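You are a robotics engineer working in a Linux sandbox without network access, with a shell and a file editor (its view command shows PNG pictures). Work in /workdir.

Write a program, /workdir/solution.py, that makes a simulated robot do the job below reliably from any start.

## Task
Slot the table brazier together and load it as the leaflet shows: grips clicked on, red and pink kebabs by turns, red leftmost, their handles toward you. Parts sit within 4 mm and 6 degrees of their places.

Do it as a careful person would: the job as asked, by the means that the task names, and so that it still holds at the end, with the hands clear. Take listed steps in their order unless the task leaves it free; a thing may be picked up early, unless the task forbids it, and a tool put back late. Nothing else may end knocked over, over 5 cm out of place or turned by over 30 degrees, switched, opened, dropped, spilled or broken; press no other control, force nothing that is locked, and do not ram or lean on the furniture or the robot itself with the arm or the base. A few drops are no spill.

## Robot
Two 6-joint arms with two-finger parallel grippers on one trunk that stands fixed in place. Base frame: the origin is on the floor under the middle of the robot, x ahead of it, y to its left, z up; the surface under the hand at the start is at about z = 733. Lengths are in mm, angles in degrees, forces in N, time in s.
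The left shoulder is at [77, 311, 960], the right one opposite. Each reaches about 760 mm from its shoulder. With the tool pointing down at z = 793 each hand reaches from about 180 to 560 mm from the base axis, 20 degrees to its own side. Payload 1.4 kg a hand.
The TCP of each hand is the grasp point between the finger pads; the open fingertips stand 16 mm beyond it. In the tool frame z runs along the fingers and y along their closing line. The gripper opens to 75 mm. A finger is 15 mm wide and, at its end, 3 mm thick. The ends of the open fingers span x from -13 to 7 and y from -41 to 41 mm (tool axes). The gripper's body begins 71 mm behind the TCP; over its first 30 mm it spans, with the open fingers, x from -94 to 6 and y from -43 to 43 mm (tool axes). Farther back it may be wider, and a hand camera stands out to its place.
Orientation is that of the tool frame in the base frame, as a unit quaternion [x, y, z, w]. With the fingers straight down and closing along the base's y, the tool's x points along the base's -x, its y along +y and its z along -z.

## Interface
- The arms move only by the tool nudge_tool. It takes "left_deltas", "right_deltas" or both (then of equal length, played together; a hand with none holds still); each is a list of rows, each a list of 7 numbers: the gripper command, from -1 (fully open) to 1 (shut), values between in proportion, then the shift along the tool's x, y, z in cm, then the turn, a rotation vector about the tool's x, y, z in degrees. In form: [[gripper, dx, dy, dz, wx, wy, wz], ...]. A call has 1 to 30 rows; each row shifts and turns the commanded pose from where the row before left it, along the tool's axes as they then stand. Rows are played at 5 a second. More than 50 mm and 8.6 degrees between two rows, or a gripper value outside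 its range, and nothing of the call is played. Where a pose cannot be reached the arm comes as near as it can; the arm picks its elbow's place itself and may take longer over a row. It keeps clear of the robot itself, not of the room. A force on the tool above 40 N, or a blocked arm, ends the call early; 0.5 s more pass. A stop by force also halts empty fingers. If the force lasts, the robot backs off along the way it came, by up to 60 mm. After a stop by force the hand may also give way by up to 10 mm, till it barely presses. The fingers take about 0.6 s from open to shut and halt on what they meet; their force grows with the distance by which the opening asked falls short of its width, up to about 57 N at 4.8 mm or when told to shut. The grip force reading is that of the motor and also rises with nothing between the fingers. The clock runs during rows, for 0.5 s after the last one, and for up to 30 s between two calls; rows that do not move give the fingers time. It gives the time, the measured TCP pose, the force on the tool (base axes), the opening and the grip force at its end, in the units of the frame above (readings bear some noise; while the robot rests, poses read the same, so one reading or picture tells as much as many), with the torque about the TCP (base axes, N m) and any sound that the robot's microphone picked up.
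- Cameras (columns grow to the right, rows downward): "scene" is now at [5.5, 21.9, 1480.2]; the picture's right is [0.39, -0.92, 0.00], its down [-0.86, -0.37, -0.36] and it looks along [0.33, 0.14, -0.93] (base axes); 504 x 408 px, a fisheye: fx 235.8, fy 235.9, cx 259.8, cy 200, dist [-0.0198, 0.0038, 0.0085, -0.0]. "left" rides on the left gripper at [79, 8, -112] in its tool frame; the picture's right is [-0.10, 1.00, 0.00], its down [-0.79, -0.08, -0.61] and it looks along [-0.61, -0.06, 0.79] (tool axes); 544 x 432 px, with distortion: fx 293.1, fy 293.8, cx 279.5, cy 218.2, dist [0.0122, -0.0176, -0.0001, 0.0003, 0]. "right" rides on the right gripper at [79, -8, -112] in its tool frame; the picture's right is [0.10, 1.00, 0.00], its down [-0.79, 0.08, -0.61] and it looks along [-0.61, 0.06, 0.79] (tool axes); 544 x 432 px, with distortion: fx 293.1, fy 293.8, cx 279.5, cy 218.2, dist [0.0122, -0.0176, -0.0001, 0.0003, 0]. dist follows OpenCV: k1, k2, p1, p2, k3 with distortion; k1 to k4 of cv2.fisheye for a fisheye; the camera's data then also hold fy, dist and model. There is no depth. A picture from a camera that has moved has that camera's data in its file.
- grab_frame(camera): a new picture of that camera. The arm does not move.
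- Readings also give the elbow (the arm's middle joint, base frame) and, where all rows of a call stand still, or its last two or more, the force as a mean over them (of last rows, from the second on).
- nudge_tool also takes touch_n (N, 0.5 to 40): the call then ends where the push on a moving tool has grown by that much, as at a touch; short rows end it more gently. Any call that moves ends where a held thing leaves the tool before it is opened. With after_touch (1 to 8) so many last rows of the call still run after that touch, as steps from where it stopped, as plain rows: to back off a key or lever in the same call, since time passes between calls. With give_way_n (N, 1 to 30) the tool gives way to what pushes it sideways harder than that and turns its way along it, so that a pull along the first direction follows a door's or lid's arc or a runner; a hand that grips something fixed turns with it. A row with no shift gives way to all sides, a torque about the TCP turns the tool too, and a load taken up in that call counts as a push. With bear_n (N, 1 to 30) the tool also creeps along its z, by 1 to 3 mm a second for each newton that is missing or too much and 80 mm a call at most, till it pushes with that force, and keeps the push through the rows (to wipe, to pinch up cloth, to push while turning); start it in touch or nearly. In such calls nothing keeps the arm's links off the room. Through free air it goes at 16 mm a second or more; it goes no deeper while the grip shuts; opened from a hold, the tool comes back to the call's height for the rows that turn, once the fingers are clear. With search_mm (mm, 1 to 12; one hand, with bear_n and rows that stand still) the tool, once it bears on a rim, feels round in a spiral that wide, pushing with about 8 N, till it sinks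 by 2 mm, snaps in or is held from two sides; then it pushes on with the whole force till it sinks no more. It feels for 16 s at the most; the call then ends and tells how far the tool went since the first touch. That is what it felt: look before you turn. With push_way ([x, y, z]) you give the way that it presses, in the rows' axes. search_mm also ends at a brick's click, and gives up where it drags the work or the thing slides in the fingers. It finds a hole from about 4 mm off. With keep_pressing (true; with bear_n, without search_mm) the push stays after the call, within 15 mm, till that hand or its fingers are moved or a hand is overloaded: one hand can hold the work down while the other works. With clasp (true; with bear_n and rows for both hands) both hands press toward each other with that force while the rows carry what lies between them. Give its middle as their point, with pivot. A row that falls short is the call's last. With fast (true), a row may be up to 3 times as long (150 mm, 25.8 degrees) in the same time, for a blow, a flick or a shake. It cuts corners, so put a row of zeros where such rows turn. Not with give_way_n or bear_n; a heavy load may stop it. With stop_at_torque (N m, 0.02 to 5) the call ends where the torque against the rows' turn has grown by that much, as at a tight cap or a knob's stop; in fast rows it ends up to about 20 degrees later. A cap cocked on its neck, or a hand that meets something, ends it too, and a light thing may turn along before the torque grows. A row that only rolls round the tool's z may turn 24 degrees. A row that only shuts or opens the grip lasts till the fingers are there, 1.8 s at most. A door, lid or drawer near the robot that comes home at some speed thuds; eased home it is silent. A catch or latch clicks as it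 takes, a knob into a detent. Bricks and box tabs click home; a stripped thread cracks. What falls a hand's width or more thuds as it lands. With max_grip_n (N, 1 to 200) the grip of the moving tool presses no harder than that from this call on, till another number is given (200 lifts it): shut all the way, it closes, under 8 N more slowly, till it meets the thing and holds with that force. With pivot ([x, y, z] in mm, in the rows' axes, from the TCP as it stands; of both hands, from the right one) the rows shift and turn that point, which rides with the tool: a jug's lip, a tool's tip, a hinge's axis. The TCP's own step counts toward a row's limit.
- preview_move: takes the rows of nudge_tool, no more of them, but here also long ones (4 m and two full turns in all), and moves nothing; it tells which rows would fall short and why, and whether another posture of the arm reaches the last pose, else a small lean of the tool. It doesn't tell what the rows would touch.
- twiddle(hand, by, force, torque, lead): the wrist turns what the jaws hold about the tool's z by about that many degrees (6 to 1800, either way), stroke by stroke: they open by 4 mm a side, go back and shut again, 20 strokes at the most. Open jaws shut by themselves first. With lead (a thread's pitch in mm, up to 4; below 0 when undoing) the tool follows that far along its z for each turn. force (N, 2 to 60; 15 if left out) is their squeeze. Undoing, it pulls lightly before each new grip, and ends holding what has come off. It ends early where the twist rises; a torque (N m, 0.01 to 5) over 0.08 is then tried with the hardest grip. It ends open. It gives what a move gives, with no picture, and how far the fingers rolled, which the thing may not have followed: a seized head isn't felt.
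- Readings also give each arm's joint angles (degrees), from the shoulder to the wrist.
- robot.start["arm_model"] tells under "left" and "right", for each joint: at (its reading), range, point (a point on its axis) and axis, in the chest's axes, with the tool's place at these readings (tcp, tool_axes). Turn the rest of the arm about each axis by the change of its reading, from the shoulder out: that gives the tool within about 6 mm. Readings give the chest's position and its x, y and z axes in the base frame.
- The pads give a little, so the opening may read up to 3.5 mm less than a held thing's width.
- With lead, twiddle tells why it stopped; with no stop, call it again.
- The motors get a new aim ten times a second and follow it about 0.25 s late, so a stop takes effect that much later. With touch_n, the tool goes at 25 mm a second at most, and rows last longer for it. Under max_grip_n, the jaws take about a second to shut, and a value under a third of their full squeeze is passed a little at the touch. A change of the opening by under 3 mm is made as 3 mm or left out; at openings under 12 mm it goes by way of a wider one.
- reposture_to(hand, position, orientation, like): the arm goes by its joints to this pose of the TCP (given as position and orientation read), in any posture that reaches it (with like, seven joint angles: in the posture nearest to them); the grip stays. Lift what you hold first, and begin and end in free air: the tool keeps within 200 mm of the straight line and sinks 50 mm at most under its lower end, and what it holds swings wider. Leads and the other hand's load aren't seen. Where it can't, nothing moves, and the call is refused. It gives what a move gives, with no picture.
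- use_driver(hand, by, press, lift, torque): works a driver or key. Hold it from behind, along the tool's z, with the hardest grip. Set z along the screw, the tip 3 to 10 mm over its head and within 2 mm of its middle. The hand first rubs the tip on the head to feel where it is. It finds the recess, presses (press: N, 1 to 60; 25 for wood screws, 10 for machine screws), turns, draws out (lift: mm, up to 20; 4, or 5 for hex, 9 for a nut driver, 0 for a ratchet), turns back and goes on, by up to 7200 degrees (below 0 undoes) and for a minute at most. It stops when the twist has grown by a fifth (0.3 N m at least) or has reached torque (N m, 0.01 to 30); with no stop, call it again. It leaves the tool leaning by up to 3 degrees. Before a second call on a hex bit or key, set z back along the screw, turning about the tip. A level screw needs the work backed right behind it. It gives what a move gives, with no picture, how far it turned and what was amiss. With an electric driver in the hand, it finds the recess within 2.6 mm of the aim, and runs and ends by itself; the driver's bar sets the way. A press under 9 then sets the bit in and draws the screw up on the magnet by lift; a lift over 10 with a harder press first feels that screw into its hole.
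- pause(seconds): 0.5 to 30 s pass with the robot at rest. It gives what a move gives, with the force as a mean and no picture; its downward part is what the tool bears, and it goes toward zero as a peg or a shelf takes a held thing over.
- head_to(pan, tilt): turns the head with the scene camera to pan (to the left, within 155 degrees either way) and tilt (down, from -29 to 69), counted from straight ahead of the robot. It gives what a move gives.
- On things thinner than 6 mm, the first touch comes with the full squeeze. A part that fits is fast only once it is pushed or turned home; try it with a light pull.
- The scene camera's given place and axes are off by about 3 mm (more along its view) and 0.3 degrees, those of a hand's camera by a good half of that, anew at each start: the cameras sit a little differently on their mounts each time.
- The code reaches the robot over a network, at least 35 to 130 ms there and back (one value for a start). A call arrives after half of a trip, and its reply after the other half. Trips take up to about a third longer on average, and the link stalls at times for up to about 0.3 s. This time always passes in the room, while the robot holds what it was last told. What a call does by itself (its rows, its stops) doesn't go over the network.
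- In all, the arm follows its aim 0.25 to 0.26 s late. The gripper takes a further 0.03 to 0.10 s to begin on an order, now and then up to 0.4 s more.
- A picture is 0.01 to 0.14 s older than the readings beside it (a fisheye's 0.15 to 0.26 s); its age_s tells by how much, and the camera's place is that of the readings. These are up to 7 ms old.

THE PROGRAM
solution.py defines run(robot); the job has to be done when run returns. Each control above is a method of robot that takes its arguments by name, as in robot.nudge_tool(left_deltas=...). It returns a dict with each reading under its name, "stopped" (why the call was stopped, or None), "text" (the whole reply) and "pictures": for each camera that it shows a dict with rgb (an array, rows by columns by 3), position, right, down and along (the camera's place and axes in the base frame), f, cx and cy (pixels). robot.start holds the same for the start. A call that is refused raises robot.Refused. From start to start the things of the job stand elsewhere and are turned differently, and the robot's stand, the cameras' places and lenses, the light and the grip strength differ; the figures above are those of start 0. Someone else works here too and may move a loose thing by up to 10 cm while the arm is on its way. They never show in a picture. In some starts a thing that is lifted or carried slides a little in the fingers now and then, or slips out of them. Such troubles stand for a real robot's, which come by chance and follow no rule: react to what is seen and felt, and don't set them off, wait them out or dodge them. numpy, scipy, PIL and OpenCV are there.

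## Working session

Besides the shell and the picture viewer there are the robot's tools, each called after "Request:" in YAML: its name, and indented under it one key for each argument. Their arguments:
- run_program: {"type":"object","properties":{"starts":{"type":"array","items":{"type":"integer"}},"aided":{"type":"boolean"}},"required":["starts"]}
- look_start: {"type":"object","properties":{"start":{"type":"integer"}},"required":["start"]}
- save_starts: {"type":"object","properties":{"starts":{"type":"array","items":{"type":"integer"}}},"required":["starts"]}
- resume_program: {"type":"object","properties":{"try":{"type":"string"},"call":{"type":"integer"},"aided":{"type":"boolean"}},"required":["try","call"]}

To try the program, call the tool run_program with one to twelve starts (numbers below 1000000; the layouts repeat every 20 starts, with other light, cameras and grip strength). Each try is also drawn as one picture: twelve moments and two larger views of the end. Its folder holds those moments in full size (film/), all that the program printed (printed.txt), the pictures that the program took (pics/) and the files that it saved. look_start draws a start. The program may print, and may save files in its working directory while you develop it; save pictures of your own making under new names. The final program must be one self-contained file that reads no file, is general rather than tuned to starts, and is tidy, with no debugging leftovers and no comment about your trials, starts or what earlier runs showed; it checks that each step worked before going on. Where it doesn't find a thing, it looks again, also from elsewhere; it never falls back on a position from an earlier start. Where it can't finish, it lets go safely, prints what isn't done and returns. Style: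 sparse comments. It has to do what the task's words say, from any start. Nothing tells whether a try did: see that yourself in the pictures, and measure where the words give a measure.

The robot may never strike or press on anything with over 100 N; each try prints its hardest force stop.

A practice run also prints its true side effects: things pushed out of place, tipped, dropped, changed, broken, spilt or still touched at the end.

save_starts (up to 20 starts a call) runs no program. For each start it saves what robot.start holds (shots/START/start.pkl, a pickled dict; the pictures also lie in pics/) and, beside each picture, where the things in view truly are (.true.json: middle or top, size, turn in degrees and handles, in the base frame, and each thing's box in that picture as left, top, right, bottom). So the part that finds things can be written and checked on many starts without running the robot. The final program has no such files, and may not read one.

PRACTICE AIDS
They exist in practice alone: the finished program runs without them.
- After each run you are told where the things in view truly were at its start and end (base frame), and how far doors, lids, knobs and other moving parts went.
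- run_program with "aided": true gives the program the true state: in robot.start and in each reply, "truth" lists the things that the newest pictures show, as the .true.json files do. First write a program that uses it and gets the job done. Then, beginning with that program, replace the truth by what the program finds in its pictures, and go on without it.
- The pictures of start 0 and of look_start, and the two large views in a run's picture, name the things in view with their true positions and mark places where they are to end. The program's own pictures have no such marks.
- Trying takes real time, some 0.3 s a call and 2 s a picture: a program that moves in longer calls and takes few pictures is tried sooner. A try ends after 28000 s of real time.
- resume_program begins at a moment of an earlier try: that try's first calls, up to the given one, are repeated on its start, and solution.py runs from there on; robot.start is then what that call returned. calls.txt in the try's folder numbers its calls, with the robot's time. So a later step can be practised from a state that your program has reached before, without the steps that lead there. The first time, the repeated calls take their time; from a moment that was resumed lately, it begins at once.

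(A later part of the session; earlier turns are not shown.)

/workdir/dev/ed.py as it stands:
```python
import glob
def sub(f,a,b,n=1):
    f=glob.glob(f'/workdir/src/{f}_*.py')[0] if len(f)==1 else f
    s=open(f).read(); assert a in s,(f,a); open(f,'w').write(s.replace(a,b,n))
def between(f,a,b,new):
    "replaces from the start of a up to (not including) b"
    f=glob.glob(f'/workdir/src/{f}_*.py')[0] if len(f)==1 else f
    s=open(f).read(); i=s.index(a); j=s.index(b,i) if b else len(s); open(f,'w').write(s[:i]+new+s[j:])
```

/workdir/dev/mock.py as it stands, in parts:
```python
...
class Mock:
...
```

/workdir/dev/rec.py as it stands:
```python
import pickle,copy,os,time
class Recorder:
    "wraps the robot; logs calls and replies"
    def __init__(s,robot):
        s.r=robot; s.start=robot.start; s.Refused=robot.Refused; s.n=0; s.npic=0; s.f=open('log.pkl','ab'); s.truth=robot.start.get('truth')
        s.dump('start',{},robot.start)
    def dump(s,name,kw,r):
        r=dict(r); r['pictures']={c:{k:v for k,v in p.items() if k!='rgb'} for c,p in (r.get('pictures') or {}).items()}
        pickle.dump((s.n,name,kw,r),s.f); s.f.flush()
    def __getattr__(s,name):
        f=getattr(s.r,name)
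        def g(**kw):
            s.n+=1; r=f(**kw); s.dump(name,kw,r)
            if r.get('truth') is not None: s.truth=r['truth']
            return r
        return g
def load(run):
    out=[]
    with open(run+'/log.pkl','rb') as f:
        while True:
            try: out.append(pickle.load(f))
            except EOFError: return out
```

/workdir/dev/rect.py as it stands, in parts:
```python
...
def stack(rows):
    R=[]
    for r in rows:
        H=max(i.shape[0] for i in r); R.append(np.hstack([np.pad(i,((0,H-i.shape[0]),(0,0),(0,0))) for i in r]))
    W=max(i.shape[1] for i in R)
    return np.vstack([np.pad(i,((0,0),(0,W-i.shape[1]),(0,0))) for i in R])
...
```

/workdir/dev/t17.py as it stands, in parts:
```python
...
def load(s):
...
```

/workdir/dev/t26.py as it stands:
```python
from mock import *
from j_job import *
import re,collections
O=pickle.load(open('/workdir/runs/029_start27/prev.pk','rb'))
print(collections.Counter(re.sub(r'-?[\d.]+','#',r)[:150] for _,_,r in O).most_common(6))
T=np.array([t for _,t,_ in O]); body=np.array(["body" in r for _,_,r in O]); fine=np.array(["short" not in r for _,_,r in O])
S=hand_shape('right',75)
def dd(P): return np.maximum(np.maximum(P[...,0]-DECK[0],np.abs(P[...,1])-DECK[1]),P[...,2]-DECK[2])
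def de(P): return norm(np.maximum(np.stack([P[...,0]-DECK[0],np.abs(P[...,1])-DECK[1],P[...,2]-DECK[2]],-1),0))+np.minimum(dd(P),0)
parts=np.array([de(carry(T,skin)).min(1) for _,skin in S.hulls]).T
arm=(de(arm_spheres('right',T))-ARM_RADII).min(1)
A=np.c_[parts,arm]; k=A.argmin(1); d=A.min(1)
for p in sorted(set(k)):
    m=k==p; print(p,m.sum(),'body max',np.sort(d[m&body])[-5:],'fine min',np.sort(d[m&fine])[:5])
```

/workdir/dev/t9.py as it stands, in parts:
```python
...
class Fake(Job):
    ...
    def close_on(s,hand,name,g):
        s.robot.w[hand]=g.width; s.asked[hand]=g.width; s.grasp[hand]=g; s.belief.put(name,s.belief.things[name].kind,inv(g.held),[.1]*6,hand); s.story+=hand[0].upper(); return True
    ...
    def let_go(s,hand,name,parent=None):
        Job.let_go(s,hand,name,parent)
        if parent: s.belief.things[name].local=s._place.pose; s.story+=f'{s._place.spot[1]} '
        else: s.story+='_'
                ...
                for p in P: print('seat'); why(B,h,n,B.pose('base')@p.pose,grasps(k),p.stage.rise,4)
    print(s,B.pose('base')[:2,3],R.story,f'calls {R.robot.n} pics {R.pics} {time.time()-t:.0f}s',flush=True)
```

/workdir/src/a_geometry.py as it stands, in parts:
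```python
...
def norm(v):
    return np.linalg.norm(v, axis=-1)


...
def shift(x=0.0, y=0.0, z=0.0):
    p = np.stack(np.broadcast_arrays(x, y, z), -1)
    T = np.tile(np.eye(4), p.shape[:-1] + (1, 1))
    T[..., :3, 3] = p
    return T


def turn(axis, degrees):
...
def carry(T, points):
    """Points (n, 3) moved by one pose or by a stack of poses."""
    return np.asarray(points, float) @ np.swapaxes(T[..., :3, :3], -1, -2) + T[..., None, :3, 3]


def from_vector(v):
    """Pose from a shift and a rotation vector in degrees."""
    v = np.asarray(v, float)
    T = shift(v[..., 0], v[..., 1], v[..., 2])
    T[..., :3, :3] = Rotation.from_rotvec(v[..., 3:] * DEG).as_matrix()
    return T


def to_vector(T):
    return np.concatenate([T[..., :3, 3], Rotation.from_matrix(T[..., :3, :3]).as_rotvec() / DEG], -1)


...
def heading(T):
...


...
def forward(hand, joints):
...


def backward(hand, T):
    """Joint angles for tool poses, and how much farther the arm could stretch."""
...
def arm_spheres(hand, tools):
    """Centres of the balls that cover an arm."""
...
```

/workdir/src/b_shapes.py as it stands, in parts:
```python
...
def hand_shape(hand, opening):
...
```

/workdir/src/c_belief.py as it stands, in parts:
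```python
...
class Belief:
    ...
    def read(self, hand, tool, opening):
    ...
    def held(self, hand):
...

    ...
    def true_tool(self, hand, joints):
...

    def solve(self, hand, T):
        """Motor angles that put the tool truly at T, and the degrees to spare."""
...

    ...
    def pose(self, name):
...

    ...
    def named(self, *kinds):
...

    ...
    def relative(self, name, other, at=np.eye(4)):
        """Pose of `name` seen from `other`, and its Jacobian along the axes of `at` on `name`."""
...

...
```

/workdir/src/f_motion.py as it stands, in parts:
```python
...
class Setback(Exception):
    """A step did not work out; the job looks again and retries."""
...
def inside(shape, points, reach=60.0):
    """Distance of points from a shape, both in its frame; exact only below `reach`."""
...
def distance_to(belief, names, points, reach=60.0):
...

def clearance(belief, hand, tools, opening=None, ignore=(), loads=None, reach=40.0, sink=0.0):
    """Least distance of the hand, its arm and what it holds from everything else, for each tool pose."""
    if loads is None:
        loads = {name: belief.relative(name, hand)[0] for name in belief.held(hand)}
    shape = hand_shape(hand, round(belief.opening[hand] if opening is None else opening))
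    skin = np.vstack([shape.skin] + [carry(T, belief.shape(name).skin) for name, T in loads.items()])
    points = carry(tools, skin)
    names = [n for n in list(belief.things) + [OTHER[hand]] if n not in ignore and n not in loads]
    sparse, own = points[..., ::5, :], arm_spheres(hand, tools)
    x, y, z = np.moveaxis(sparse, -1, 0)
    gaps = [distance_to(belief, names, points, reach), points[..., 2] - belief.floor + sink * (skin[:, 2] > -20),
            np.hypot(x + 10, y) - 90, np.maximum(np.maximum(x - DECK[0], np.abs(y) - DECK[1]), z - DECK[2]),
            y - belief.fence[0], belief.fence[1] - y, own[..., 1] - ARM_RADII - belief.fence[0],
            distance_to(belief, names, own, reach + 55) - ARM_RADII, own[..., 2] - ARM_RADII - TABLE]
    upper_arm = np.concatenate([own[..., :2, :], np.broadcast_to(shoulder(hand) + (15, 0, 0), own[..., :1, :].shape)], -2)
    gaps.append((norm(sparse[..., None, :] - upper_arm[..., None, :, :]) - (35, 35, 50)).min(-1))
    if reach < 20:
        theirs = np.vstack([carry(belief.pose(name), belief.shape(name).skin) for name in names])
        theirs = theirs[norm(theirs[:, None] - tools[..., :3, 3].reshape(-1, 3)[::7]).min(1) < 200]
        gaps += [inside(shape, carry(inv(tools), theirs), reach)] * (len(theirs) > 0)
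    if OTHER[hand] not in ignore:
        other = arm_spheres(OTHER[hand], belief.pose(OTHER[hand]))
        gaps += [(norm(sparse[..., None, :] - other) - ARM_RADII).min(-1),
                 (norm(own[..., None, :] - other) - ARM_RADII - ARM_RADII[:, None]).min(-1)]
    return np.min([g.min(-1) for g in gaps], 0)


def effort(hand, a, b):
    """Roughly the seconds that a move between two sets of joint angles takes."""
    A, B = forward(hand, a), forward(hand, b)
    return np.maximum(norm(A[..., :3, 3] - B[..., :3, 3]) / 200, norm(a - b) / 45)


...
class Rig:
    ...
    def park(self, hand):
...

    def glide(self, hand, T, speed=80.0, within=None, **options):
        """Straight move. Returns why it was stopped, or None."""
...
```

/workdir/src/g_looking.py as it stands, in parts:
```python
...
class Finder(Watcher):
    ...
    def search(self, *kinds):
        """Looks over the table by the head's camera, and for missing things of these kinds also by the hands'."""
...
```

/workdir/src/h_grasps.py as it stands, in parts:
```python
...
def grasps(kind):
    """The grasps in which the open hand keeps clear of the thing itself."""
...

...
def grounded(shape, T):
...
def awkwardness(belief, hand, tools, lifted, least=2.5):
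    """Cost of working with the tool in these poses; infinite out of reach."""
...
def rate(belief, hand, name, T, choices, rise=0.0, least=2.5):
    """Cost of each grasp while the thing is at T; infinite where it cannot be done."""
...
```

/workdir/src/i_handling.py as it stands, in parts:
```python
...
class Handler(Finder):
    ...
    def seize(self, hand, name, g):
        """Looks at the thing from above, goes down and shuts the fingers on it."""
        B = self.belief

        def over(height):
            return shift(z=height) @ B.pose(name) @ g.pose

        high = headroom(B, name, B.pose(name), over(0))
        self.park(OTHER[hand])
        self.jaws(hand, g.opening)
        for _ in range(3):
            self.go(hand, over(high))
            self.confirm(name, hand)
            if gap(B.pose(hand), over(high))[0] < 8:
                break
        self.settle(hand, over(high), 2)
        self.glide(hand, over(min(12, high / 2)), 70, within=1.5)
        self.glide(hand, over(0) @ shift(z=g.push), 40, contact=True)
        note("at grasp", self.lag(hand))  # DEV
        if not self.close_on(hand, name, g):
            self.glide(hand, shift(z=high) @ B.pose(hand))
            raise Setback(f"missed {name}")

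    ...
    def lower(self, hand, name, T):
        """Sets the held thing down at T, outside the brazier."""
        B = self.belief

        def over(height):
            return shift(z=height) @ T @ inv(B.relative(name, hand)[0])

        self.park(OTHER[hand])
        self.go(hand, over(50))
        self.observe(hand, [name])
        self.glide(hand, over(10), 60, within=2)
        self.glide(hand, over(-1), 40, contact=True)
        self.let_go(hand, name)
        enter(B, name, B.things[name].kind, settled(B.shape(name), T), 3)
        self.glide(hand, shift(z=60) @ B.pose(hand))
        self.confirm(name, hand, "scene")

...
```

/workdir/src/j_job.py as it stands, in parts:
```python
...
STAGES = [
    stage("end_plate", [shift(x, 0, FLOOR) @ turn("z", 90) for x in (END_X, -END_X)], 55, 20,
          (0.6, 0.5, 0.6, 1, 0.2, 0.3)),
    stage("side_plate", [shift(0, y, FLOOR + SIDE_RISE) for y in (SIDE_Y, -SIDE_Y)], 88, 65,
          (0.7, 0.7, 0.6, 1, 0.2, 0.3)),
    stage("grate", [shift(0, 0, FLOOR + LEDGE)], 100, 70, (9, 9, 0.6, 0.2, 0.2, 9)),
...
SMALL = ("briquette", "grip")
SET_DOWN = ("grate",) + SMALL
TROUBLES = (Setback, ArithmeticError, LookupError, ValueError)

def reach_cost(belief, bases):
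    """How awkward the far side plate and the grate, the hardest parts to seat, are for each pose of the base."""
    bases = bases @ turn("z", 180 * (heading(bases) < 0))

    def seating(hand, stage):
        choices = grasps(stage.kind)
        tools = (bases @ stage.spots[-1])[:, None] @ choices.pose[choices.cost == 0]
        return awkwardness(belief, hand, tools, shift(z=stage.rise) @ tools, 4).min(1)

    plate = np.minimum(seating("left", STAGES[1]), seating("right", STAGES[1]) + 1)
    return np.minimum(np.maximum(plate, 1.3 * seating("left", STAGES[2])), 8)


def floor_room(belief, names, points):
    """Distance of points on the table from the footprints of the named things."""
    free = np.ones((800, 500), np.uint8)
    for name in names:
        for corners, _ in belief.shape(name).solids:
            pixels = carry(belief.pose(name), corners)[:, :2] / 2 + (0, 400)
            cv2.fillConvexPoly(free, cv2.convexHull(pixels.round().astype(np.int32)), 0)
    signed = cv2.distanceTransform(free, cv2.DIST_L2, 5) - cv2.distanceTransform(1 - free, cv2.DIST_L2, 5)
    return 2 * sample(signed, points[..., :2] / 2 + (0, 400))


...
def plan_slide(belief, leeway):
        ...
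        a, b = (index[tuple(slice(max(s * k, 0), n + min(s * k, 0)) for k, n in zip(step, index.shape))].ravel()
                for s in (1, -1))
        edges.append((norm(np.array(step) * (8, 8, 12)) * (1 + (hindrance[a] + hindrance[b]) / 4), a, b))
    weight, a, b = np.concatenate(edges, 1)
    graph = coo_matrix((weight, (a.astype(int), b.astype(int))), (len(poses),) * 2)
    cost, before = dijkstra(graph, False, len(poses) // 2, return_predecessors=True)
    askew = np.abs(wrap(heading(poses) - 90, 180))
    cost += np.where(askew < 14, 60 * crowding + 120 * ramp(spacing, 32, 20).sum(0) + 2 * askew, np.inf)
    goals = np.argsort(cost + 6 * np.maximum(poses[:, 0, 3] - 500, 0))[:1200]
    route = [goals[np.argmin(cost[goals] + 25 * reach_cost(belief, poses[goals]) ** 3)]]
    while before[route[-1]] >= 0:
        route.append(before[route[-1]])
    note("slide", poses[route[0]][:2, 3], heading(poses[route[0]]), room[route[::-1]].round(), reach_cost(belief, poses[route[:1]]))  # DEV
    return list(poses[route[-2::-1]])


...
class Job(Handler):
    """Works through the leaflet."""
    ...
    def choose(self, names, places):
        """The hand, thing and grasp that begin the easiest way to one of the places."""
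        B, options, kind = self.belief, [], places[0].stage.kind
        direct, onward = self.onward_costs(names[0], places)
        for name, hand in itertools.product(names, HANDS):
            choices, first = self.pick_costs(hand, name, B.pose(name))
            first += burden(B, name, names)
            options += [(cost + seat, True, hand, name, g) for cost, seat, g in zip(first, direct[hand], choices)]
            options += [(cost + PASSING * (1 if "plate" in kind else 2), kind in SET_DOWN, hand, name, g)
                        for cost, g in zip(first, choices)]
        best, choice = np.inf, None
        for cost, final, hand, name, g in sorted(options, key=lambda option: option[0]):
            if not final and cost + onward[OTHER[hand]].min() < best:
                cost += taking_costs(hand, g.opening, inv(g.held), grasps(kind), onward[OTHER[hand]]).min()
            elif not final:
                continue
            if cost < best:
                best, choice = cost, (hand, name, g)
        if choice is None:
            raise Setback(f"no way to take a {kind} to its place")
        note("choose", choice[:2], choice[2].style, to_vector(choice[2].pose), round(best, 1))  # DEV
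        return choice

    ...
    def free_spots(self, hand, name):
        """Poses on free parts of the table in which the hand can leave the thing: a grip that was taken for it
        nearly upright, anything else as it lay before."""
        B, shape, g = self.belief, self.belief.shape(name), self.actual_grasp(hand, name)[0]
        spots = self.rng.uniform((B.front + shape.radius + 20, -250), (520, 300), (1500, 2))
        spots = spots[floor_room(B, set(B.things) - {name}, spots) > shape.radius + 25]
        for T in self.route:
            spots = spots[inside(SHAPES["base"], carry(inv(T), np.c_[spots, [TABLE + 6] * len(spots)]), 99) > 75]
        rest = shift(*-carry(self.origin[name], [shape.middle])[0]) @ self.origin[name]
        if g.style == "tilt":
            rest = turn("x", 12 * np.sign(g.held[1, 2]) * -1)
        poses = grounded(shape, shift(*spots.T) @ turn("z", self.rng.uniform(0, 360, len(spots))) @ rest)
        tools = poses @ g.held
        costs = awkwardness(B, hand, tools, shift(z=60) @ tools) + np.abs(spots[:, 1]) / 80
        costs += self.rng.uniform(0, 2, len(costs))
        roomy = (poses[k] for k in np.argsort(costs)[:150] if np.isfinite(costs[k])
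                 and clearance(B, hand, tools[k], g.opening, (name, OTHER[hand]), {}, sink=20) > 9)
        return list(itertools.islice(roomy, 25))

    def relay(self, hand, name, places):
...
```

```bash
cd /workdir/dev && cat >> t26.py <<'E'
print([r for _,_,r in O if 'another' in r and 'body' in r][0]); print([r for _,_,r in O if 'no clear' in r and 'body' in r][0])
hard=np.array(["no clear" in r and 'body' in r for _,_,r in O])
Q=forward('right',backward('right',T)[0])
for name,m in (('hard',hard),('soft',body&~hard)):
    i=np.flatnonzero(m); i=i[np.argsort(-d[i])[:9]]
    for j in i: print(name,k[j],d[j].round(),T[j,:3,3].round(),'z',T[j,:3,2],'x',T[j,:3,0],'cam',carry(T[j],[(86,-8,-119)])[0].round(),backward('right',T[j])[0].round(),re.search(r'short by ([\d.]+)',O[j][2])[1])
i=np.flatnonzero(fine); i=i[np.argsort(d[i])[:9]]
for j in i: print('fine',k[j],d[j].round(),T[j,:3,3].round(),'z',T[j,:3,2],'x',T[j,:3,0],'cam',carry(T[j],[(86,-8,-119)])[0].round())
E
python3 t26.py | tail -29
```

```text
right hand would fall short: row 1 (row 1: the arm would meet the robot's body; short by 94.0 mm and 39.0 degrees; another posture of the arm reaches the last pose)
right hand would fall short: row 1 (row 1: the arm would meet the robot's body; short by 112.0 mm and 34.0 degrees; no clear posture reaches the last pose from here)
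hard 2 54.0 [ 250. -343.  939.] z [ 0.6 -0.6 -0.6] x [-0.8 -0.5 -0.2] cam [ 116. -320.  994.] [ 32. -26.  60.  43. -55.  -2.] 54.0
hard 9 45.0 [ 209. -177.  937.] z [ 0.3  0.8 -0.5] x [-0.9  0.1 -0.4] cam [  93. -265.  962.] [ -5. -38.  65.  37.  53.   4.] 126.0
hard 0 45.0 [ 184. -225.  943.] z [ 0.7 -0.1 -0.7] x [-0.7 -0.1 -0.7] cam [  39. -235.  970.] [ 67. -47.  56.  65. -42.  55.] 81.0
hard 9 43.0 [ 270. -302.  888.] z [ 0.5  0.2 -0.9] x [-0.8  0.4 -0.3] cam [ 142. -294.  959.] [-17. -24.  58.  33.  19.  10.] 71.0
hard 9 39.0 [ 175. -465.  890.] z [ 0.1 -0.5 -0.9] x [-0.6  0.7 -0.5] cam [ 106. -352.  954.] [-43. -29.  59.  34. -16.   7.] 57.0
hard 9 36.0 [ 219. -278.  877.] z [ 0.4  0.  -0.9] x [-0.9 -0.  -0.4] cam [  91. -291.  949.] [  7. -40.  65.  40.  -1.   6.] 105.0
hard 1 23.0 [ 225. -272.  919.] z [ 0.7  0.1 -0.7] x [-0.4 -0.8 -0.5] cam [ 110. -353.  964.] [ 37. -64.  69.  44. -21. -24.] 95.0
hard 3 22.0 [ 175. -277.  953.] z [ 0.4  0.5 -0.8] x [-0.8  0.5 -0.1] cam [  56. -294. 1038.] [-41. -34.  51.  75.  37. -11.] 47.0
hard 9 22.0 [ 194. -363.  899.] z [ 0.6 -0.1 -0.8] x [-0.8  0.1 -0.6] cam [  52. -355.  935.] [-40. -61.  69.  48.  20. -28.] 65.0
soft 1 55.0 [262. -67. 920.] z [ 0.1  0.7 -0.7] x [ 0.7 -0.6 -0.5] cam [ 316. -194.  971.] [ 43. -19.  53.  20.  27. -80.] 226.0
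soft 2 52.0 [ 263. -128.  932.] z [ 0.3  0.9 -0.4] x [ 0.5 -0.5 -0.7] cam [ 281. -274.  922.] [ 19. -41.  75.   2.  48. -67.] 206.0
soft 1 48.0 [247. -58. 956.] z [ 0.6  0.5 -0.6] x [ 0.5 -0.8 -0.2] cam [ 222. -190. 1016.] [ 73. -25.  61.   3. -27. -58.] 193.0
soft 0 47.0 [ 228. -127.  942.] z [ 0.3  0.7 -0.7] x [ 0.2 -0.7 -0.7] cam [ 219. -272.  965.] [ 38. -44.  62.  26.  22. -47.] 171.0
soft 2 44.0 [261.  72. 855.] z [-0.1  0.9 -0.3] x [ 0.2 -0.3 -0.9] cam [299. -65. 819.] [ 49.  21.  53. -46.  43. -32.] 385.0
soft 9 44.0 [ 359. -214.  829.] z [ 0.7  0.1 -0.7] x [-0.7 -0.1 -0.7] cam [ 215. -237.  851.] [ 21.  -2.  66. -19. -11.   9.] 163.0
soft 9 41.0 [ 282. -324.  917.] z [ 0.7  0.1 -0.7] x [-0.6  0.6 -0.5] cam [ 145. -292.  958.] [-29. -36.  63.  26.  27.  17.] 52.0
soft 9 40.0 [ 324. -221.  775.] z [ 0.4 -0.1 -0.9] x [-0.8 -0.6 -0.3] cam [ 214. -265.  862.] [ 28.  16.  53.   2. -17. -10.] 222.0
soft 2 40.0 [ 264. -116.  905.] z [ 0.4  0.7 -0.6] x [ 0.2 -0.7 -0.7] cam [ 238. -259.  922.] [ 38. -33.  69.   4.  18. -43.] 213.0
fine 9 -23.0 [ 284. -122.  871.] z [ 0.8  0.  -0.6] x [-0.6  0.2 -0.8] cam [ 138. -117.  881.]
fine 9 -21.0 [165. 123. 901.] z [ 0.7  0.5 -0.5] x [-0.6  0.1 -0.8] cam [ 33.  60. 895.]
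fine 9 -21.0 [216.  22. 930.] z [ 0.8  0.5 -0.3] x [-0.5  0.4 -0.8] cam [ 75.  -3. 895.]
fine 9 -21.0 [262.  66. 883.] z [ 0.5  0.7 -0.5] x [-0.8  0.1 -0.7] cam [145. -23. 877.]
fine 9 -20.0 [274. 116. 826.] z [ 0.4  0.6 -0.7] x [-0.9  0.3 -0.3] cam [146.  73. 884.]
fine 9 -20.0 [276. -62. 853.] z [ 0.6 -0.1 -0.8] x [-0.8 -0.1 -0.6] cam [135. -69. 894.]
fine 9 -19.0 [289. 122. 926.] z [ 0.9  0.1 -0.3] x [-0.3  0.2 -0.9] cam [149. 122. 882.]
fine 0 -18.0 [177.  44. 865.] z [-0.5  0.4 -0.8] x [-0.2 -0.9 -0.4] cam [220. -87. 919.]
fine 9 -17.0 [214.  38. 826.] z [ 0.3  0.7 -0.7] x [-1.   0.3 -0.1] cam [100. -21. 897.]
```

```bash
cd /workdir && cat > solution.py <<'E'
import sys; sys.path[:0]=['/workdir/src','/workdir/dev']
from j_job import *
from hook import *
def run(robot):
    R=Job(robot); B=R.belief; rng=np.random.default_rng(0); out=[]
    for h in HANDS: R.park(h)
    h='right'; R.go(h,shift(400,-200,950)@DOWN)
    n=20000
    T=shift(400,rng.uniform(-450,100,n),rng.uniform(745,900,n))@from_vector(np.c_[np.zeros((n,3)),rng.normal(0,22,(n,2)),np.zeros(n)])@turn('z',rng.uniform(-130,130,n))@DOWN
    ok=np.ones(n,bool)
    for dx in (0,-60,-120,-170):
        J,st=backward(h,shift(dx)@T); ok&=(np.minimum(J-LIMITS[0],LIMITS[1]-J).min(1)>1)&(st>4)
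    for t in T[ok][:500]:
        P=np.array([R.tool[h],t]+[shift(-k*12.)@t for k in range(1,25)])
        v=to_vector(inv(P[:-1])@P[1:])*(.1,.1,.1,1,1,1)
        try: r=robot.preview_move(**{h+'_deltas':np.c_[-np.ones(len(v)),v].tolist()})['text']
        except robot.Refused as e: r='REF '+str(e)
        out.append((h,t,r))
    pickle.dump(out,open('prev.pk','wb'))
E
```

```text
(no output)
```

Request:
run_program:
  starts: [27]
  aided: true

```text
start 27: the program ran to its end; ended at 30 s after 503 calls; force stops 0; side effects: none; picture: runs/030_start27/film.png
truly, at the start (base frame, mm): brazier base middle [487.0, 194.0, 747.0], turned -178.0 degrees; brazier end plate middle [500.0, 480.0, 801.0], turned -90.0 degrees; notched side plate middle [390.0, 480.0, 776.0], turned -90.0 degrees; brazier end plate middle [555.0, 480.0, 801.0], turned -90.0 degrees; notched side plate middle [445.0, 480.0, 776.0], turned -90.0 degrees; coal grate middle [267.0, 498.0, 749.0], turned -84.0 degrees; charcoal briquette middle [242.0, 286.0, 749.0], turned 60.0 degrees; charcoal briquette middle [286.0, 174.0, 749.0], turned -96.0 degrees; lamb cube kebab middle [429.0, -104.0, 751.0], turned -73.0 degrees; minced kebab middle [456.0, -194.0, 751.0], turned -73.0 degrees; lamb cube kebab middle [443.0, -149.0, 751.0], turned -73.0 degrees; minced kebab middle [496.0, -329.0, 751.0], turned -73.0 degrees; lamb cube kebab middle [483.0, -284.0, 751.0], turned -73.0 degrees; minced kebab middle [469.0, -239.0, 751.0], turned -73.0 degrees; wooden carrying grip middle [275.0, 77.0, 739.0], turned 93.0 degrees; wooden carrying grip middle [235.0, -214.0, 739.0], turned 100.0 degrees
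truly, at the end (base frame, mm): brazier base middle [487.0, 194.0, 747.0], turned -178.0 degrees; brazier end plate middle [500.0, 480.0, 801.0], turned -90.0 degrees; notched side plate middle [390.0, 480.0, 776.0], turned -90.0 degrees; brazier end plate middle [555.0, 480.0, 801.0], turned -90.0 degrees; notched side plate middle [445.0, 480.0, 776.0], turned -90.0 degrees; coal grate middle [267.0, 498.0, 749.0], turned -84.0 degrees; charcoal briquette middle [242.0, 286.0, 749.0], turned 60.0 degrees; charcoal briquette middle [286.0, 174.0, 749.0], turned -96.0 degrees; lamb cube kebab middle [429.0, -104.0, 751.0], turned -73.0 degrees; minced kebab middle [456.0, -194.0, 751.0], turned -73.0 degrees; lamb cube kebab middle [443.0, -149.0, 751.0], turned -73.0 degrees; minced kebab middle [496.0, -329.0, 751.0], turned -73.0 degrees; lamb cube kebab middle [483.0, -284.0, 751.0], turned -73.0 degrees; minced kebab middle [469.0, -239.0, 751.0], turned -73.0 degrees; wooden carrying grip middle [275.0, 77.0, 739.0], turned 93.0 degrees; wooden carrying grip middle [235.0, -214.0, 739.0], turned 100.0 degrees
```

```bash
cd /workdir/dev && cat > t26.py <<'E'
from mock import *
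from j_job import *
import re,collections
O=pickle.load(open('/workdir/runs/030_start27/prev.pk','rb'))
print(O[0][2][:300])
T=[]
for _,t,r in O:
    m=re.search(r"\(row (\d+): the arm would meet the robot's body; short by ([\d.]+)",r)
    if m and int(m[1])>1: T.append(shift(-(int(m[1])-1)*12+float(m[2]))@t)
T=np.array(T); print(len(T))
S=hand_shape('right',75)
def dd(P): return np.maximum(np.maximum(P[...,0]-DECK[0],np.abs(P[...,1])-DECK[1]),P[...,2]-DECK[2])
def de(P): return norm(np.maximum(np.stack([P[...,0]-DECK[0],np.abs(P[...,1])-DECK[1],P[...,2]-DECK[2]],-1),0))+np.minimum(dd(P),0)
parts=np.array([de(carry(T,skin)).min(1) for _,skin in S.hulls]).T
arm=(de(arm_spheres('right',T))-ARM_RADII).min(1)
A=np.c_[parts,arm]; k=A.argmin(1); d=A.min(1)
for p in sorted(set(k)):
    m=k==p; print(p,m.sum(),np.percentile(d[m],[0,10,50,90,100]))
for j in np.argsort(-d)[:14]: print(k[j],d[j].round(),T[j,:3,3].round(),'z',T[j,:3,2],'x',T[j,:3,0],'cam',carry(T[j],[(86,-8,-119)])[0].round(),backward('right',T[j])[0].round())
E
python3 t26.py
```

```text
right hand would fall short: row 16, 17, 18, 19, 20, 21, 22, 23, 24, 25 (row 16: the arm would meet the robot's body; short by 3.0 mm and 0.0 degrees; no clear posture reaches the last pose from here)
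492
0 44 [-31.4 -23.    2.8  11.9  12.8]
1 77 [-17.7  -8.6   1.2  12.   32.1]
2 84 [-15.9  -3.    9.6  11.9  19.4]
3 51 [-29.1 -13.7   9.3  20.6  26.3]
4 48 [-22.   -7.5   6.6  17.2  58.3]
5 33 [-15.   -8.1  11.   18.3  24.6]
6 5 [ 0.2  1.7  7.3 14.6 17.3]
8 1 [-0.1 -0.1 -0.1 -0.1 -0.1]
9 139 [-57.7 -24.2  -1.1   9.6  55.2]
10 1 [-0.2 -0.2 -0.2 -0.2 -0.2]
11 9 [-20.5 -18.9 -11.8   8.9  10.4]
4 58.0 [ 228. -272.  892.] z [ 0.2  0.  -1. ] x [-1.   0.2 -0.2] cam [ 122. -263.  994.] [  6. -21.  51.  50.  -1.  17.]
9 55.0 [ 244. -235.  890.] z [ 0.4  0.3 -0.9] x [-0.9  0.3 -0.3] cam [ 122. -249.  970.] [  4. -28.  58.  37.  13.  20.]
9 55.0 [ 229. -276.  867.] z [ 0.   0.4 -0.9] x [-1.  0. -0.] cam [ 138. -332.  967.] [-12.  -5.  49.  48.  24. -13.]
9 48.0 [ 262. -309.  885.] z [ 0.3 -0.3 -0.9] x [-0.9  0.1 -0.4] cam [ 142. -274.  962.] [  8. -20.  54.  39. -17.  17.]
9 46.0 [ 235. -304.  852.] z [ 0.1 -0.2 -1. ] x [-1.   0.3 -0.1] cam [ 139. -269.  957.] [  3. -10.  53.  41. -10.  19.]
9 42.0 [ 255. -301.  878.] z [ 0.4  0.1 -0.9] x [-0.9 -0.1 -0.4] cam [ 135. -338.  955.] [ -6. -24.  57.  36.  10. -14.]
4 32.0 [ 201. -249.  887.] z [ 0.1  0.1 -1. ] x [-1.   0.2 -0. ] cam [ 107. -253. 1000.] [  8. -20.  53.  53.   6.  19.]
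1 32.0 [ 211. -345.  872.] z [ 0.2 -0.2 -1. ] x [-1.  -0.3 -0.1] cam [ 108. -356.  976.] [ -3. -24.  59.  44.  -8. -18.]
9 31.0 [ 229. -273.  831.] z [ 0.1  0.  -1. ] x [-0.9 -0.4 -0.1] cam [ 139. -313.  940.] [12. -8. 58. 34. -0. -9.]
9 28.0 [ 262. -257.  883.] z [ 0.6 -0.4 -0.7] x [-0.8 -0.5 -0.3] cam [ 128. -259.  944.] [ 43. -12.  57.  35. -44.  13.]
3 26.0 [ 191. -286.  840.] z [-0.2  0.3 -0.9] x [-1.  -0.   0.2] cam [ 134. -336.  966.] [-11.   7.  49.  52.  17. -13.]
1 25.0 [ 194. -254.  829.] z [-0.  -0.3 -1. ] x [-1.  -0.2  0.1] cam [ 117. -245.  954.] [ 29.   3.  52.  45. -13.  18.]
3 25.0 [ 187. -408.  826.] z [-0.3  0.  -0.9] x [-0.8  0.5  0.3] cam [ 153. -376.  966.] [-33.  16.  40.  51.  -8.   0.]
5 25.0 [ 233. -288.  861.] z [ 0.3  0.2 -0.9] x [-0.8  0.6 -0.1] cam [ 129. -264.  962.] [-17. -21.  61.  37.  16.  23.]
```

```bash
cd /workdir/dev && cat > t27.py <<'E'
exec(open('t26.py').read().split("def dd")[0])
P=carry(T,S.corners); own=arm_spheres('right',T)
def box(P,F,Z): return np.maximum(np.maximum(P[...,0]-F,np.abs(P[...,1])-412),P[...,2]-Z)
def model(F,Z,r,x0,top):
    col=np.maximum(np.hypot(P[...,0]-x0,P[...,1]+300)-r,P[...,2]-top).min(1)
    return np.min([box(P,F,Z).min(1),col,(box(own,F,Z)-ARM_RADII+10).min(1)],0)
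from scipy.optimize import minimize
f=lambda p:np.mean(np.where((d:=model(*p))>0,4*d,-d))
r=minimize(f,[162,895,70,60,1020],method='Powell'); print(r.x,np.percentile(model(*r.x),[1,10,25,50,75,90,97,100]))
for p in ([163,890,72,60,1030],[163,895,75,60,1030]): print(np.percentile(model(*p),[1,10,25,50,75,90,97,100]))
E
python3 t27.py | tail -3
```

```text
[164.4 873.4  51.8  75.4 998.8] [-21.3  -9.1  -5.   -2.2  -0.4   2.7   9.4  23.9]
[-27.7 -19.2 -10.6  -4.   -0.2   1.5   7.6  23.9]
[-30.8 -22.2 -13.4  -4.5  -0.6   1.4   7.6  23.9]
```

```bash
cd /workdir/dev && python3 - <<'E'
from ed import *
between('f','def clearance(','def effort(','''def body_room(points):
    """Distance of points from the robot's trunk, deck and shoulders, less the margin that the arms keep."""
    x, y, z = np.moveaxis(points, -1, 0)
    deck = np.max([x - DECK[0] - 12, np.abs(y) - DECK[1] - 12, z - DECK[2] + 8], 0)
    return np.min([np.hypot(x + 10, y) - 90, deck, np.maximum(np.hypot(x - 75, np.abs(y) - 300) - 54, z - 1000)], 0)


def clearance(belief, hand, tools, opening=None, ignore=(), loads=None, reach=40.0, sink=0.0):
    """Least distance of the hand, its arm and what it holds from everything else, for each tool pose."""
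    if loads is None:
        loads = {name: belief.relative(name, hand)[0] for name in belief.held(hand)}
    shape = hand_shape(hand, round(belief.opening[hand] if opening is None else opening))
    skin = np.vstack([shape.skin] + [carry(T, belief.shape(name).skin) for name, T in loads.items()])
    points = carry(tools, skin)
    names = [n for n in list(belief.things) + [OTHER[hand]] if n not in ignore and n not in loads]
    sparse, own = points[..., ::5, :], arm_spheres(hand, tools)
    as_read = carry(forward(hand, belief.solve(hand, tools)[0]), np.vstack([shape.corners, skin[::7]]))
    gaps = [distance_to(belief, names, points, reach), points[..., 2] - belief.floor + sink * (skin[:, 2] > -20),
            body_room(as_read), body_room(own[..., 6:, :]) - ARM_RADII[6:] + 10,
            sparse[..., 1] - belief.fence[0], belief.fence[1] - sparse[..., 1], own[..., 1] - ARM_RADII - belief.fence[0],
            distance_to(belief, names, own, reach + 55) - ARM_RADII, own[..., 2] - ARM_RADII - TABLE,
            norm(sparse[..., None, :] - own[..., None, :2, :]).min(-1) - 35]
    if reach < 20:
        theirs = np.vstack([carry(belief.pose(name), belief.shape(name).skin) for name in names])
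        theirs = theirs[norm(theirs[:, None] - tools[..., :3, 3].reshape(-1, 3)[::7]).min(1) < 200]
        gaps += [inside(shape, carry(inv(tools), theirs), reach)] * (len(theirs) > 0)
    if OTHER[hand] not in ignore:
        other = arm_spheres(OTHER[hand], belief.pose(OTHER[hand]))
        gaps += [(norm(sparse[..., None, :] - other) - ARM_RADII).min(-1),
                 (norm(own[..., None, :] - other) - ARM_RADII - ARM_RADII[:, None]).min(-1)]
    return np.min([g.min(-1) for g in gaps], 0)


''')
sub('i','''        self.glide(hand, over(-1), 40, contact=True)
        self.let_go(hand, name)''','''        self.glide(hand, over(-1), 40, contact=True)
        if (B.pose(name) - T)[2, 3] > 4:
            raise Setback(f"{name} does not reach the table")
        self.let_go(hand, name)''')
sub('i','''        if not self.close_on(hand, name, g):
            self.glide(hand, shift(z=high)''','''        if gap(B.pose(hand), over(0))[0] > 6 + g.push or not self.close_on(hand, name, g):
            self.glide(hand, shift(z=high)''')
E
python3 - <<'E'
from mock import *
from j_job import *
R=Job(Mock(19)); B=R.belief
for h in HANDS: print(clearance(B,h,B.true_tool(h,PARKED[h]),75))
E
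(OMP_NUM_THREADS=1 timeout 550 python3 t9.py 1 18 0 2 3 4 5 6 7 8 > /tmp/a.txt 2>&1 &  OMP_NUM_THREADS=1 timeout 550 python3 t9.py 9 10 11 12 13 14 15 16 17 19 > /tmp/b.txt 2>&1; wait); cat /tmp/a.txt /tmp/b.txt | cut -c1-200
```

```text
39.70487588184092
39.611476833360825
1 [451. -57.] R_R_R_R_L0 LR1 L0 L1 L0 R0 R1 R0 L_R1 R0 R1 R2 R0 R1 R2  calls 334 pics 95 21s
18 [507.1 -14.8] L_R_R_L0 LR1 L0 LR1 L0 R0 R1 R_L0 R_L_R1 R0 R1 R2 R0 R1 R2  calls 336 pics 105 24s
0 [502.  109.9] L_L0 LR1 L0 L1 L0 L0 L1 R_L_L0 R_R_R1 L0 R1 R2 R0 R1 R2  calls 320 pics 97 19s
2 [454.  22.] L0 LR1 L0 L1 L0 L0 R1 R_L0 R_L_R1 R0 R1 R2 R0 R1 R2  calls 294 pics 91 19s
3 [513.  92.] L0 LR1 L0 L1 L0 L0 L1 R_L_L0 R_R_R1 R0 R1 R2 R0 R1 R2  calls 305 pics 95 20s
4 [465. 123.] L0 LR1 L0 L1 L0 L0 L1 R_R_L0 R_L_R1 L0 L1 R2 L0 R1 R2  calls 302 pics 95 24s
5 [483.  -2.] L0 LR1 L0 L1 L0 L0 R1 R_L_L0 R_L_R1 R0 R1 R2 R0 R1 R2  calls 315 pics 95 21s
6 [488.  82.] L0 LR1 L0 L1 L0 L0 L1 R_R_L0 R_R_R1 L0 R1 R2 R0 R1 R2  calls 309 pics 95 22s
7 [501.6 161.6] L_L_L0 L1 L0 L1 L0 L0 L1 L_R_L0 R_R_L1 L0 R1 R2 R0 R1 R2  calls 333 pics 95 23s
8 [519.  -0.] L0 LR1 L0 L1 L0 L0 L1 R_L0 R_R1 R0 R1 R2 R0 R1 R2  calls 281 pics 87 16s
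9 [483.3  61.6] R_L_R_L0 LR1 L0 L1 L0 L0 L1 R_L_L0 R_L_R1 R0 R1 R2 R0 R1 R2  calls 356 pics 103 27s
10 [439. 113.] L0 L1 L0 L1 L0 L0 L1 R_L0 R_R_L1 L0 R1 R2  !!Setback('no way to take a pink_kebab to its place') calls 246 pics 72 17s
11 [495.5 109.4] L_L_L0 LR1 L0 L1 L0 L0 L1 L0 R_R1 L0 R1 R2 R0 R1 R2  calls 284 pics 89 21s
12 [473.  -1.] L0 LR1 L0 L1 L !!Setback('no spot to leave grate for the other hand') calls 92 pics 26 5s
13 [493.  84.] L0 LR1 L0 L1 L0 L0 L1 L0 R_L_R1 L0 R1 R2 R0 R1 R2  calls 270 pics 87 17s
14 [507. 110.] L0 L1 L0 L1 L0 L0 L1 L0 R_L_R1 L0 R1 R2 R0 R1 R2  calls 272 pics 83 17s
15 [563.6  75.7] L_L_L0 LR1 L0 L1 L0 L0 L1 R_L0 R_R_R1 R0 R1 R2 R0 R1 R2  calls 325 pics 95 20s
16 [515.4  74.3] L_LRL0 LR1 L0 L1 L0 L0 L1 L0 R1 R0 R1 R2 R0 R1 R2  calls 281 pics 89 14s
17 [491.  90.] LRL0 LR1 L0 L1 L0 L0 R_L1 L_L0 L_R1 L0 R1 R2 R0 R1 R2  calls 318 pics 99 22s
19 [518.3  73.8] L_L0 LR1 L0 L1 L0 L0 L1 R_L0 R_L_R1 R0 R1 R2 R0 R1 R2  calls 304 pics 93 18s
```

```bash
cd /workdir/dev; (OMP_NUM_THREADS=1 timeout 300 python3 t9.py -v 10 2>&1 | tail -22 | cut -c1-230 > /tmp/a.txt &  OMP_NUM_THREADS=1 timeout 300 python3 t9.py -v 12 2>&1 | tail -16 | cut -c1-230 > /tmp/b.txt; wait); cat /tmp/a.txt /tmp/b.txt
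```

```text
left 5 0.2 [-113.5    0.    10.9] [ 0.1  0.  -1. ] low [98.6] {} [ 9.4 12. ]
left 6 0.3 [-112.    0.   11.] [ 0.  0. -1.] low [99.5] {} [ 9.4 12. ]
left 4 0.3 [-115.     0.    10.6] [ 0.3  0.  -1. ] low [97.9] {} [ 9.4 12. ]
left 7 0.4 [-110.5    0.    10.9] [-0.1  0.  -1. ] low [98.8] {} [ 9.4 12. ]
pick pink_kebab1
right 6 0.2 [-112.    0.   11.] [ 0.  0. -1.] low [13.7] {} [ 9.7 12. ]
right 5 0.2 [-113.5    0.    10.9] [ 0.1  0.  -1. ] low [12.8] {'tray': 8.800000190734863} [ 8.8 12. ]
right 7 0.3 [-110.5    0.    10.9] [-0.1  0.  -1. ] low [13.] {} [ 9. 12.]
pick pink_kebab2
right 6 0.2 [-112.    0.   11.] [ 0.  0. -1.] low [13.7] {} [ 9.7 12. ]
right 5 0.2 [-113.5    0.    10.9] [ 0.1  0.  -1. ] low [12.8] {'tray': 8.800000190734863} [ 8.8 12. ]
right 7 0.3 [-110.5    0.    10.9] [-0.1  0.  -1. ] low [13.] {} [ 9. 12.]
pick pink_kebab3
right 6 0.2 [-112.    0.   11.] [ 0.  0. -1.] low [13.7] {} [ 9.7 12. ]
right 5 0.2 [-113.5    0.    10.9] [ 0.1  0.  -1. ] low [12.8] {'tray': 8.800000190734863} [ 8.8 12. ]
right 7 0.3 [-110.5    0.    10.9] [-0.1  0.  -1. ] low [13.] {} [ 9. 12.]
seat
right 18 1.2 [-116.5    0.    10. ] [ 0.4  0.  -0.9] low [97.7] {'red_kebab2': 5.800000190734863, 'red_kebab3': 5.800000190734863} [ 5.8 12. ]
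right 19 1.3 [-117.8    0.     9.3] [ 0.5  0.  -0.8] low [97.3] {'red_kebab2': 5.800000190734863, 'red_kebab3': 5.800000190734863} [ 4.5 12. ]
right 40 1.6 [-139.5    0.    10. ] [ 0.4  0.  -0.9] low [97.7] {'red_kebab2': 8.199999809265137, 'red_kebab3': 8.199999809265137} [ 8.2 12. ]
right 20 1.6 [-119.1    0.     8.4] [ 0.6  0.  -0.8] low [93.1] {'red_kebab2': 4.199999809265137, 'red_kebab3': 4.199999809265137} [ 2.8 12. ]
10 [439. 113.] L0 L1 L0 L1 L0 L0 L1 R_L0 R_R_L1 L0 R1 R2  !!Setback('no way to take a pink_kebab to its place') calls 246 pics 72 18s
left 1 0.7 [ 0.   3.3 26.3] [ 0.  -0.4 -0.9] low [50.5] {} [12. 12.]
left 0 0.9 [ 0.   4.2 25.8] [ 0.  -0.5 -0.8] low [50.3] {} [12. 12.]
left 2 1.4 [ 0.   2.2 26.7] [ 0.  -0.3 -1. ] low [51.] {} [12. 12.]
seat
left 10 0.7 [ 0.  -3.3 26.3] [ 0.   0.4 -0.9] low [50.5] {} [12. 12.]
left 9 0.9 [ 0.  -4.2 25.8] [ 0.   0.5 -0.8] low [50.3] {} [12. 12.]
left 11 1.4 [ 0.  -2.2 26.7] [ 0.   0.3 -1. ] low [51.] {} [12. 12.]
seat
right 1 0.8 [ 0.   3.3 26.3] [ 0.  -0.4 -0.9] low [50.5] {} [12. 12.]
right 0 0.9 [ 0.   4.2 25.8] [ 0.  -0.5 -0.8] low [50.3] {} [12. 12.]
right 2 1.4 [ 0.   2.2 26.7] [ 0.  -0.3 -1. ] low [51.] {} [12. 12.]
seat
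right 10 0.8 [ 0.  -3.3 26.3] [ 0.   0.4 -0.9] low [50.5] {} [12. 12.]
right 9 0.9 [ 0.  -4.2 25.8] [ 0.   0.5 -0.8] low [50.3] {} [12. 12.]
right 11 1.4 [ 0.  -2.2 26.7] [ 0.   0.3 -1. ] low [51.] {} [12. 12.]
12 [473.  -1.] L0 LR1 L0 L1 L !!Setback('no spot to leave grate for the other hand') calls 92 pics 26 6s
```

```bash
cd /workdir/dev && python3 - <<'E'
from ed import *
between('j','def reach_cost(','def floor_room(','''def reach_cost(belief, bases):
    """How awkward the hardest seats are for each pose of the base, by grasps in which their parts can come."""
    bases, total = bases @ turn("z", 180 * (heading(bases) < 0)), 0
    for stage, spot in ((STAGES[1], 1), (STAGES[2], 0), (STAGES[5], 0), (STAGES[6], 0)):
        choices, names, best = grasps(stage.kind), belief.named(stage.kind), 8
        choices = choices[choices.cost == 0]
        for hand, angle in itertools.product(HANDS, stage.turns):
            picks = np.min([rate(belief, hand, name, belief.pose(name), choices, least=4) for name in names]
                           + [np.full(len(choices), 1 if stage.kind == "side_plate" or not names else np.inf)], 0)
            tools = (bases @ stage.spots[spot] @ turn("z", angle))[:, None] @ choices.pose[np.isfinite(picks)]
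            costs = awkwardness(belief, hand, tools, shift(z=stage.rise) @ tools, 4) + (hand == "right") * (spot == 1)
            best = np.minimum(best, costs.min(1, initial=8))
        total = total + best ** 3
    return np.cbrt(total)


''')
sub('j','''    goals = np.argsort(cost + 6 * np.maximum(poses[:, 0, 3] - 500, 0))[:1200]''','''    goals = np.argsort(cost + 6 * np.maximum(poses[:, 0, 3] - 500, 0))[:1200:3]''')
sub('j','SET_DOWN = ("grate",) + SMALL','SET_DOWN = SMALL + ("grate", "red_kebab", "pink_kebab")')
between('j','''        spots = self.rng.uniform((B.front''','''        tools = poses @ g.held''','''        rest = shift(*-carry(self.origin[name], [shape.middle])[0]) @ self.origin[name]
        if g.style == "tilt":
            rest = turn("x", -12 * np.sign(g.held[1, 2]))
        spots = self.rng.uniform((B.front, -250), (520, 480), (5000, 2))
        poses = grounded(shape, shift(*spots.T) @ turn("z", self.rng.uniform(0, 360, len(spots))) @ rest)
        points = carry(poses, shape.skin[::len(shape.skin) // 60 + 1])
        room = np.minimum(floor_room(B, set(B.things) - {name}, points), points[..., 0] - B.front + 8).min(1)
        for T in self.route:
            room = np.minimum(room, inside(SHAPES["base"], carry(inv(T), points * (1, 1, 0) + (TABLE + 6) * UP)).min(1))
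        poses = poses[room > (32 if KINDS[name] in SMALL else 14)]
''')
sub('j','''+ np.abs(spots[:, 1]) / 80''','''+ np.abs(poses[:, 1, 3]) / 80''')
sub('j','PASSING * (1 if "plate" in kind else 2)','PASSING * (1 if "plate" in kind else 2 if kind in SMALL else 4)')
E
cat > m20.sh <<'E'
(OMP_NUM_THREADS=1 timeout 550 python3 t9.py 0 1 2 3 4 5 6 7 8 9 > /tmp/a.txt 2>&1 &  OMP_NUM_THREADS=1 timeout 550 python3 t9.py 10 11 12 13 14 15 16 17 18 19 > /tmp/b.txt 2>&1; wait); cat /tmp/a.txt /tmp/b.txt | cut -c1-200
E
sed -i "s/print(s,B.pose('base')\[:2,3\],/print(s,B.pose('base')[:2,3],round(wrap(heading(B.pose('base'))-90,180)),/" t9.py; bash m20.sh
```

```text
0 [501.7  84.9] 7 L_L0 LR1 L0 L1 L0 L0 L1 R_L_L0 R_R_R1 R0 R1 R2 R0 R1 R2  calls 312 pics 97 22s
1 [464.9 -73.5] 0 R_R_R_R_L0 LR1 L0 L1 L0 L0 R1 L0 R1 R0 R1 R2 R0 R1 R2  calls 307 pics 91 21s
2 [454.  22.] -1 L0 LR1 L0 L1 L0 L0 R1 R_L0 R_L_R1 R0 R1 R2 R0 R1 R2  calls 291 pics 91 21s
3 [513.  92.] 5 L0 LR1 L0 L1 L0 L0 L1 R_R_L0 R_R_R1 R0 R1 R2 R0 R1 R2  calls 304 pics 95 20s
4 [465. 123.] -1 L0 LR1 L0 L1 L0 L0 L1 R_R_L0 R_R_L_R_L1 L0 L1 R2 L0 R1 R2  calls 346 pics 103 27s
5 [483.  -2.] -1 L0 LR1 L0 L1 L0 L0 R1 R_L_L0 R_L_R1 R0 R1 R2 R0 R1 R2  calls 316 pics 95 22s
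6 [488.  82.] -1 L0 LR1 L0 L1 L0 L0 L1 R_R_L0 R_R_R1 L0 R1 R2 R0 R1 R2  calls 306 pics 95 22s
7 [470.  139.9] 12 L_L_L0 L1 L0 L1 L0 L0 L_L1 L_R_L0 R_L_L1 L0 R1 R2 R0 R1 R2  calls 355 pics 99 29s
8 [519.  -0.] 12 L0 LR1 L0 L1 L0 L0 L1 R_L0 R_R1 R0 R1 R2 R0 R1 R2  calls 280 pics 87 16s
9 [484.3  31. ] -8 R_L_L_L0 LR1 L0 LR1 L0 L0 R1 R_L_L0 R_L_R1 R0 R1 R2 R0 R1 R2  calls 366 pics 107 29s
10 [439. 113.] -3 L0 L1 L0 L1 L0 L0 L1 R_L0 R_R_R1 L0 R1 R2 R_R0 R1 R2  calls 298 pics 91 23s
11 [496.6  77.3] 5 L_L_L0 LR1 L0 L1 L0 L0 L1 L0 R_R1 R0 R1 R2 R0 R1 R2  calls 306 pics 89 20s
12 [402.2   7.5] 1 L_R_L_L0 LR1 L0 L1 L0 L0 R1 R_R_L_L_L0 R_R_L_L_R1 R0 R1 R2 R0 R1 R2  calls 425 pics 121 36s
13 [493.  84.] -1 L0 LR1 L0 L1 L0 L0 L1 L0 R_L_R1 L0 R1 R2 R0 R1 R2  calls 271 pics 87 18s
14 [507. 110.] 2 L0 L1 L0 L1 L0 L0 L1 L0 R_L_R1 L0 R1 R2 R0 R1 R2  calls 278 pics 83 18s
15 [563.6  75.7] 18 L_L_L0 LR1 L0 L1 L0 L0 L1 R_L0 R_R_R1 R0 R1 R2 R0 R1 R2  calls 321 pics 95 20s
16 [514.9  64.9] 6 L_LRL0 LR1 L0 L1 L0 L0 L1 L0 R1 R0 R1 R2 R0 R1 R2  calls 269 pics 89 16s
17 [491.  90.] 4 LRL0 LR1 L0 L1 L0 L0 R_L1 L_L0 L_R1 L0 R1 R2 R0 R1 R2  calls 324 pics 99 24s
18 [505.2 -12.2] 9 L_R_L_L0 LR1 L0 L1 L0 L0 R1 R0 R_R_R1 R0 R1 R2 R0 R1 R2  calls 318 pics 97 27s
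19 [512.   65.8] 12 L_L0 LR1 L0 L1 L0 L0 L1 R_L0 R_L_R1 R0 R1 R2 R0 R1 R2  calls 311 pics 93 19s
```

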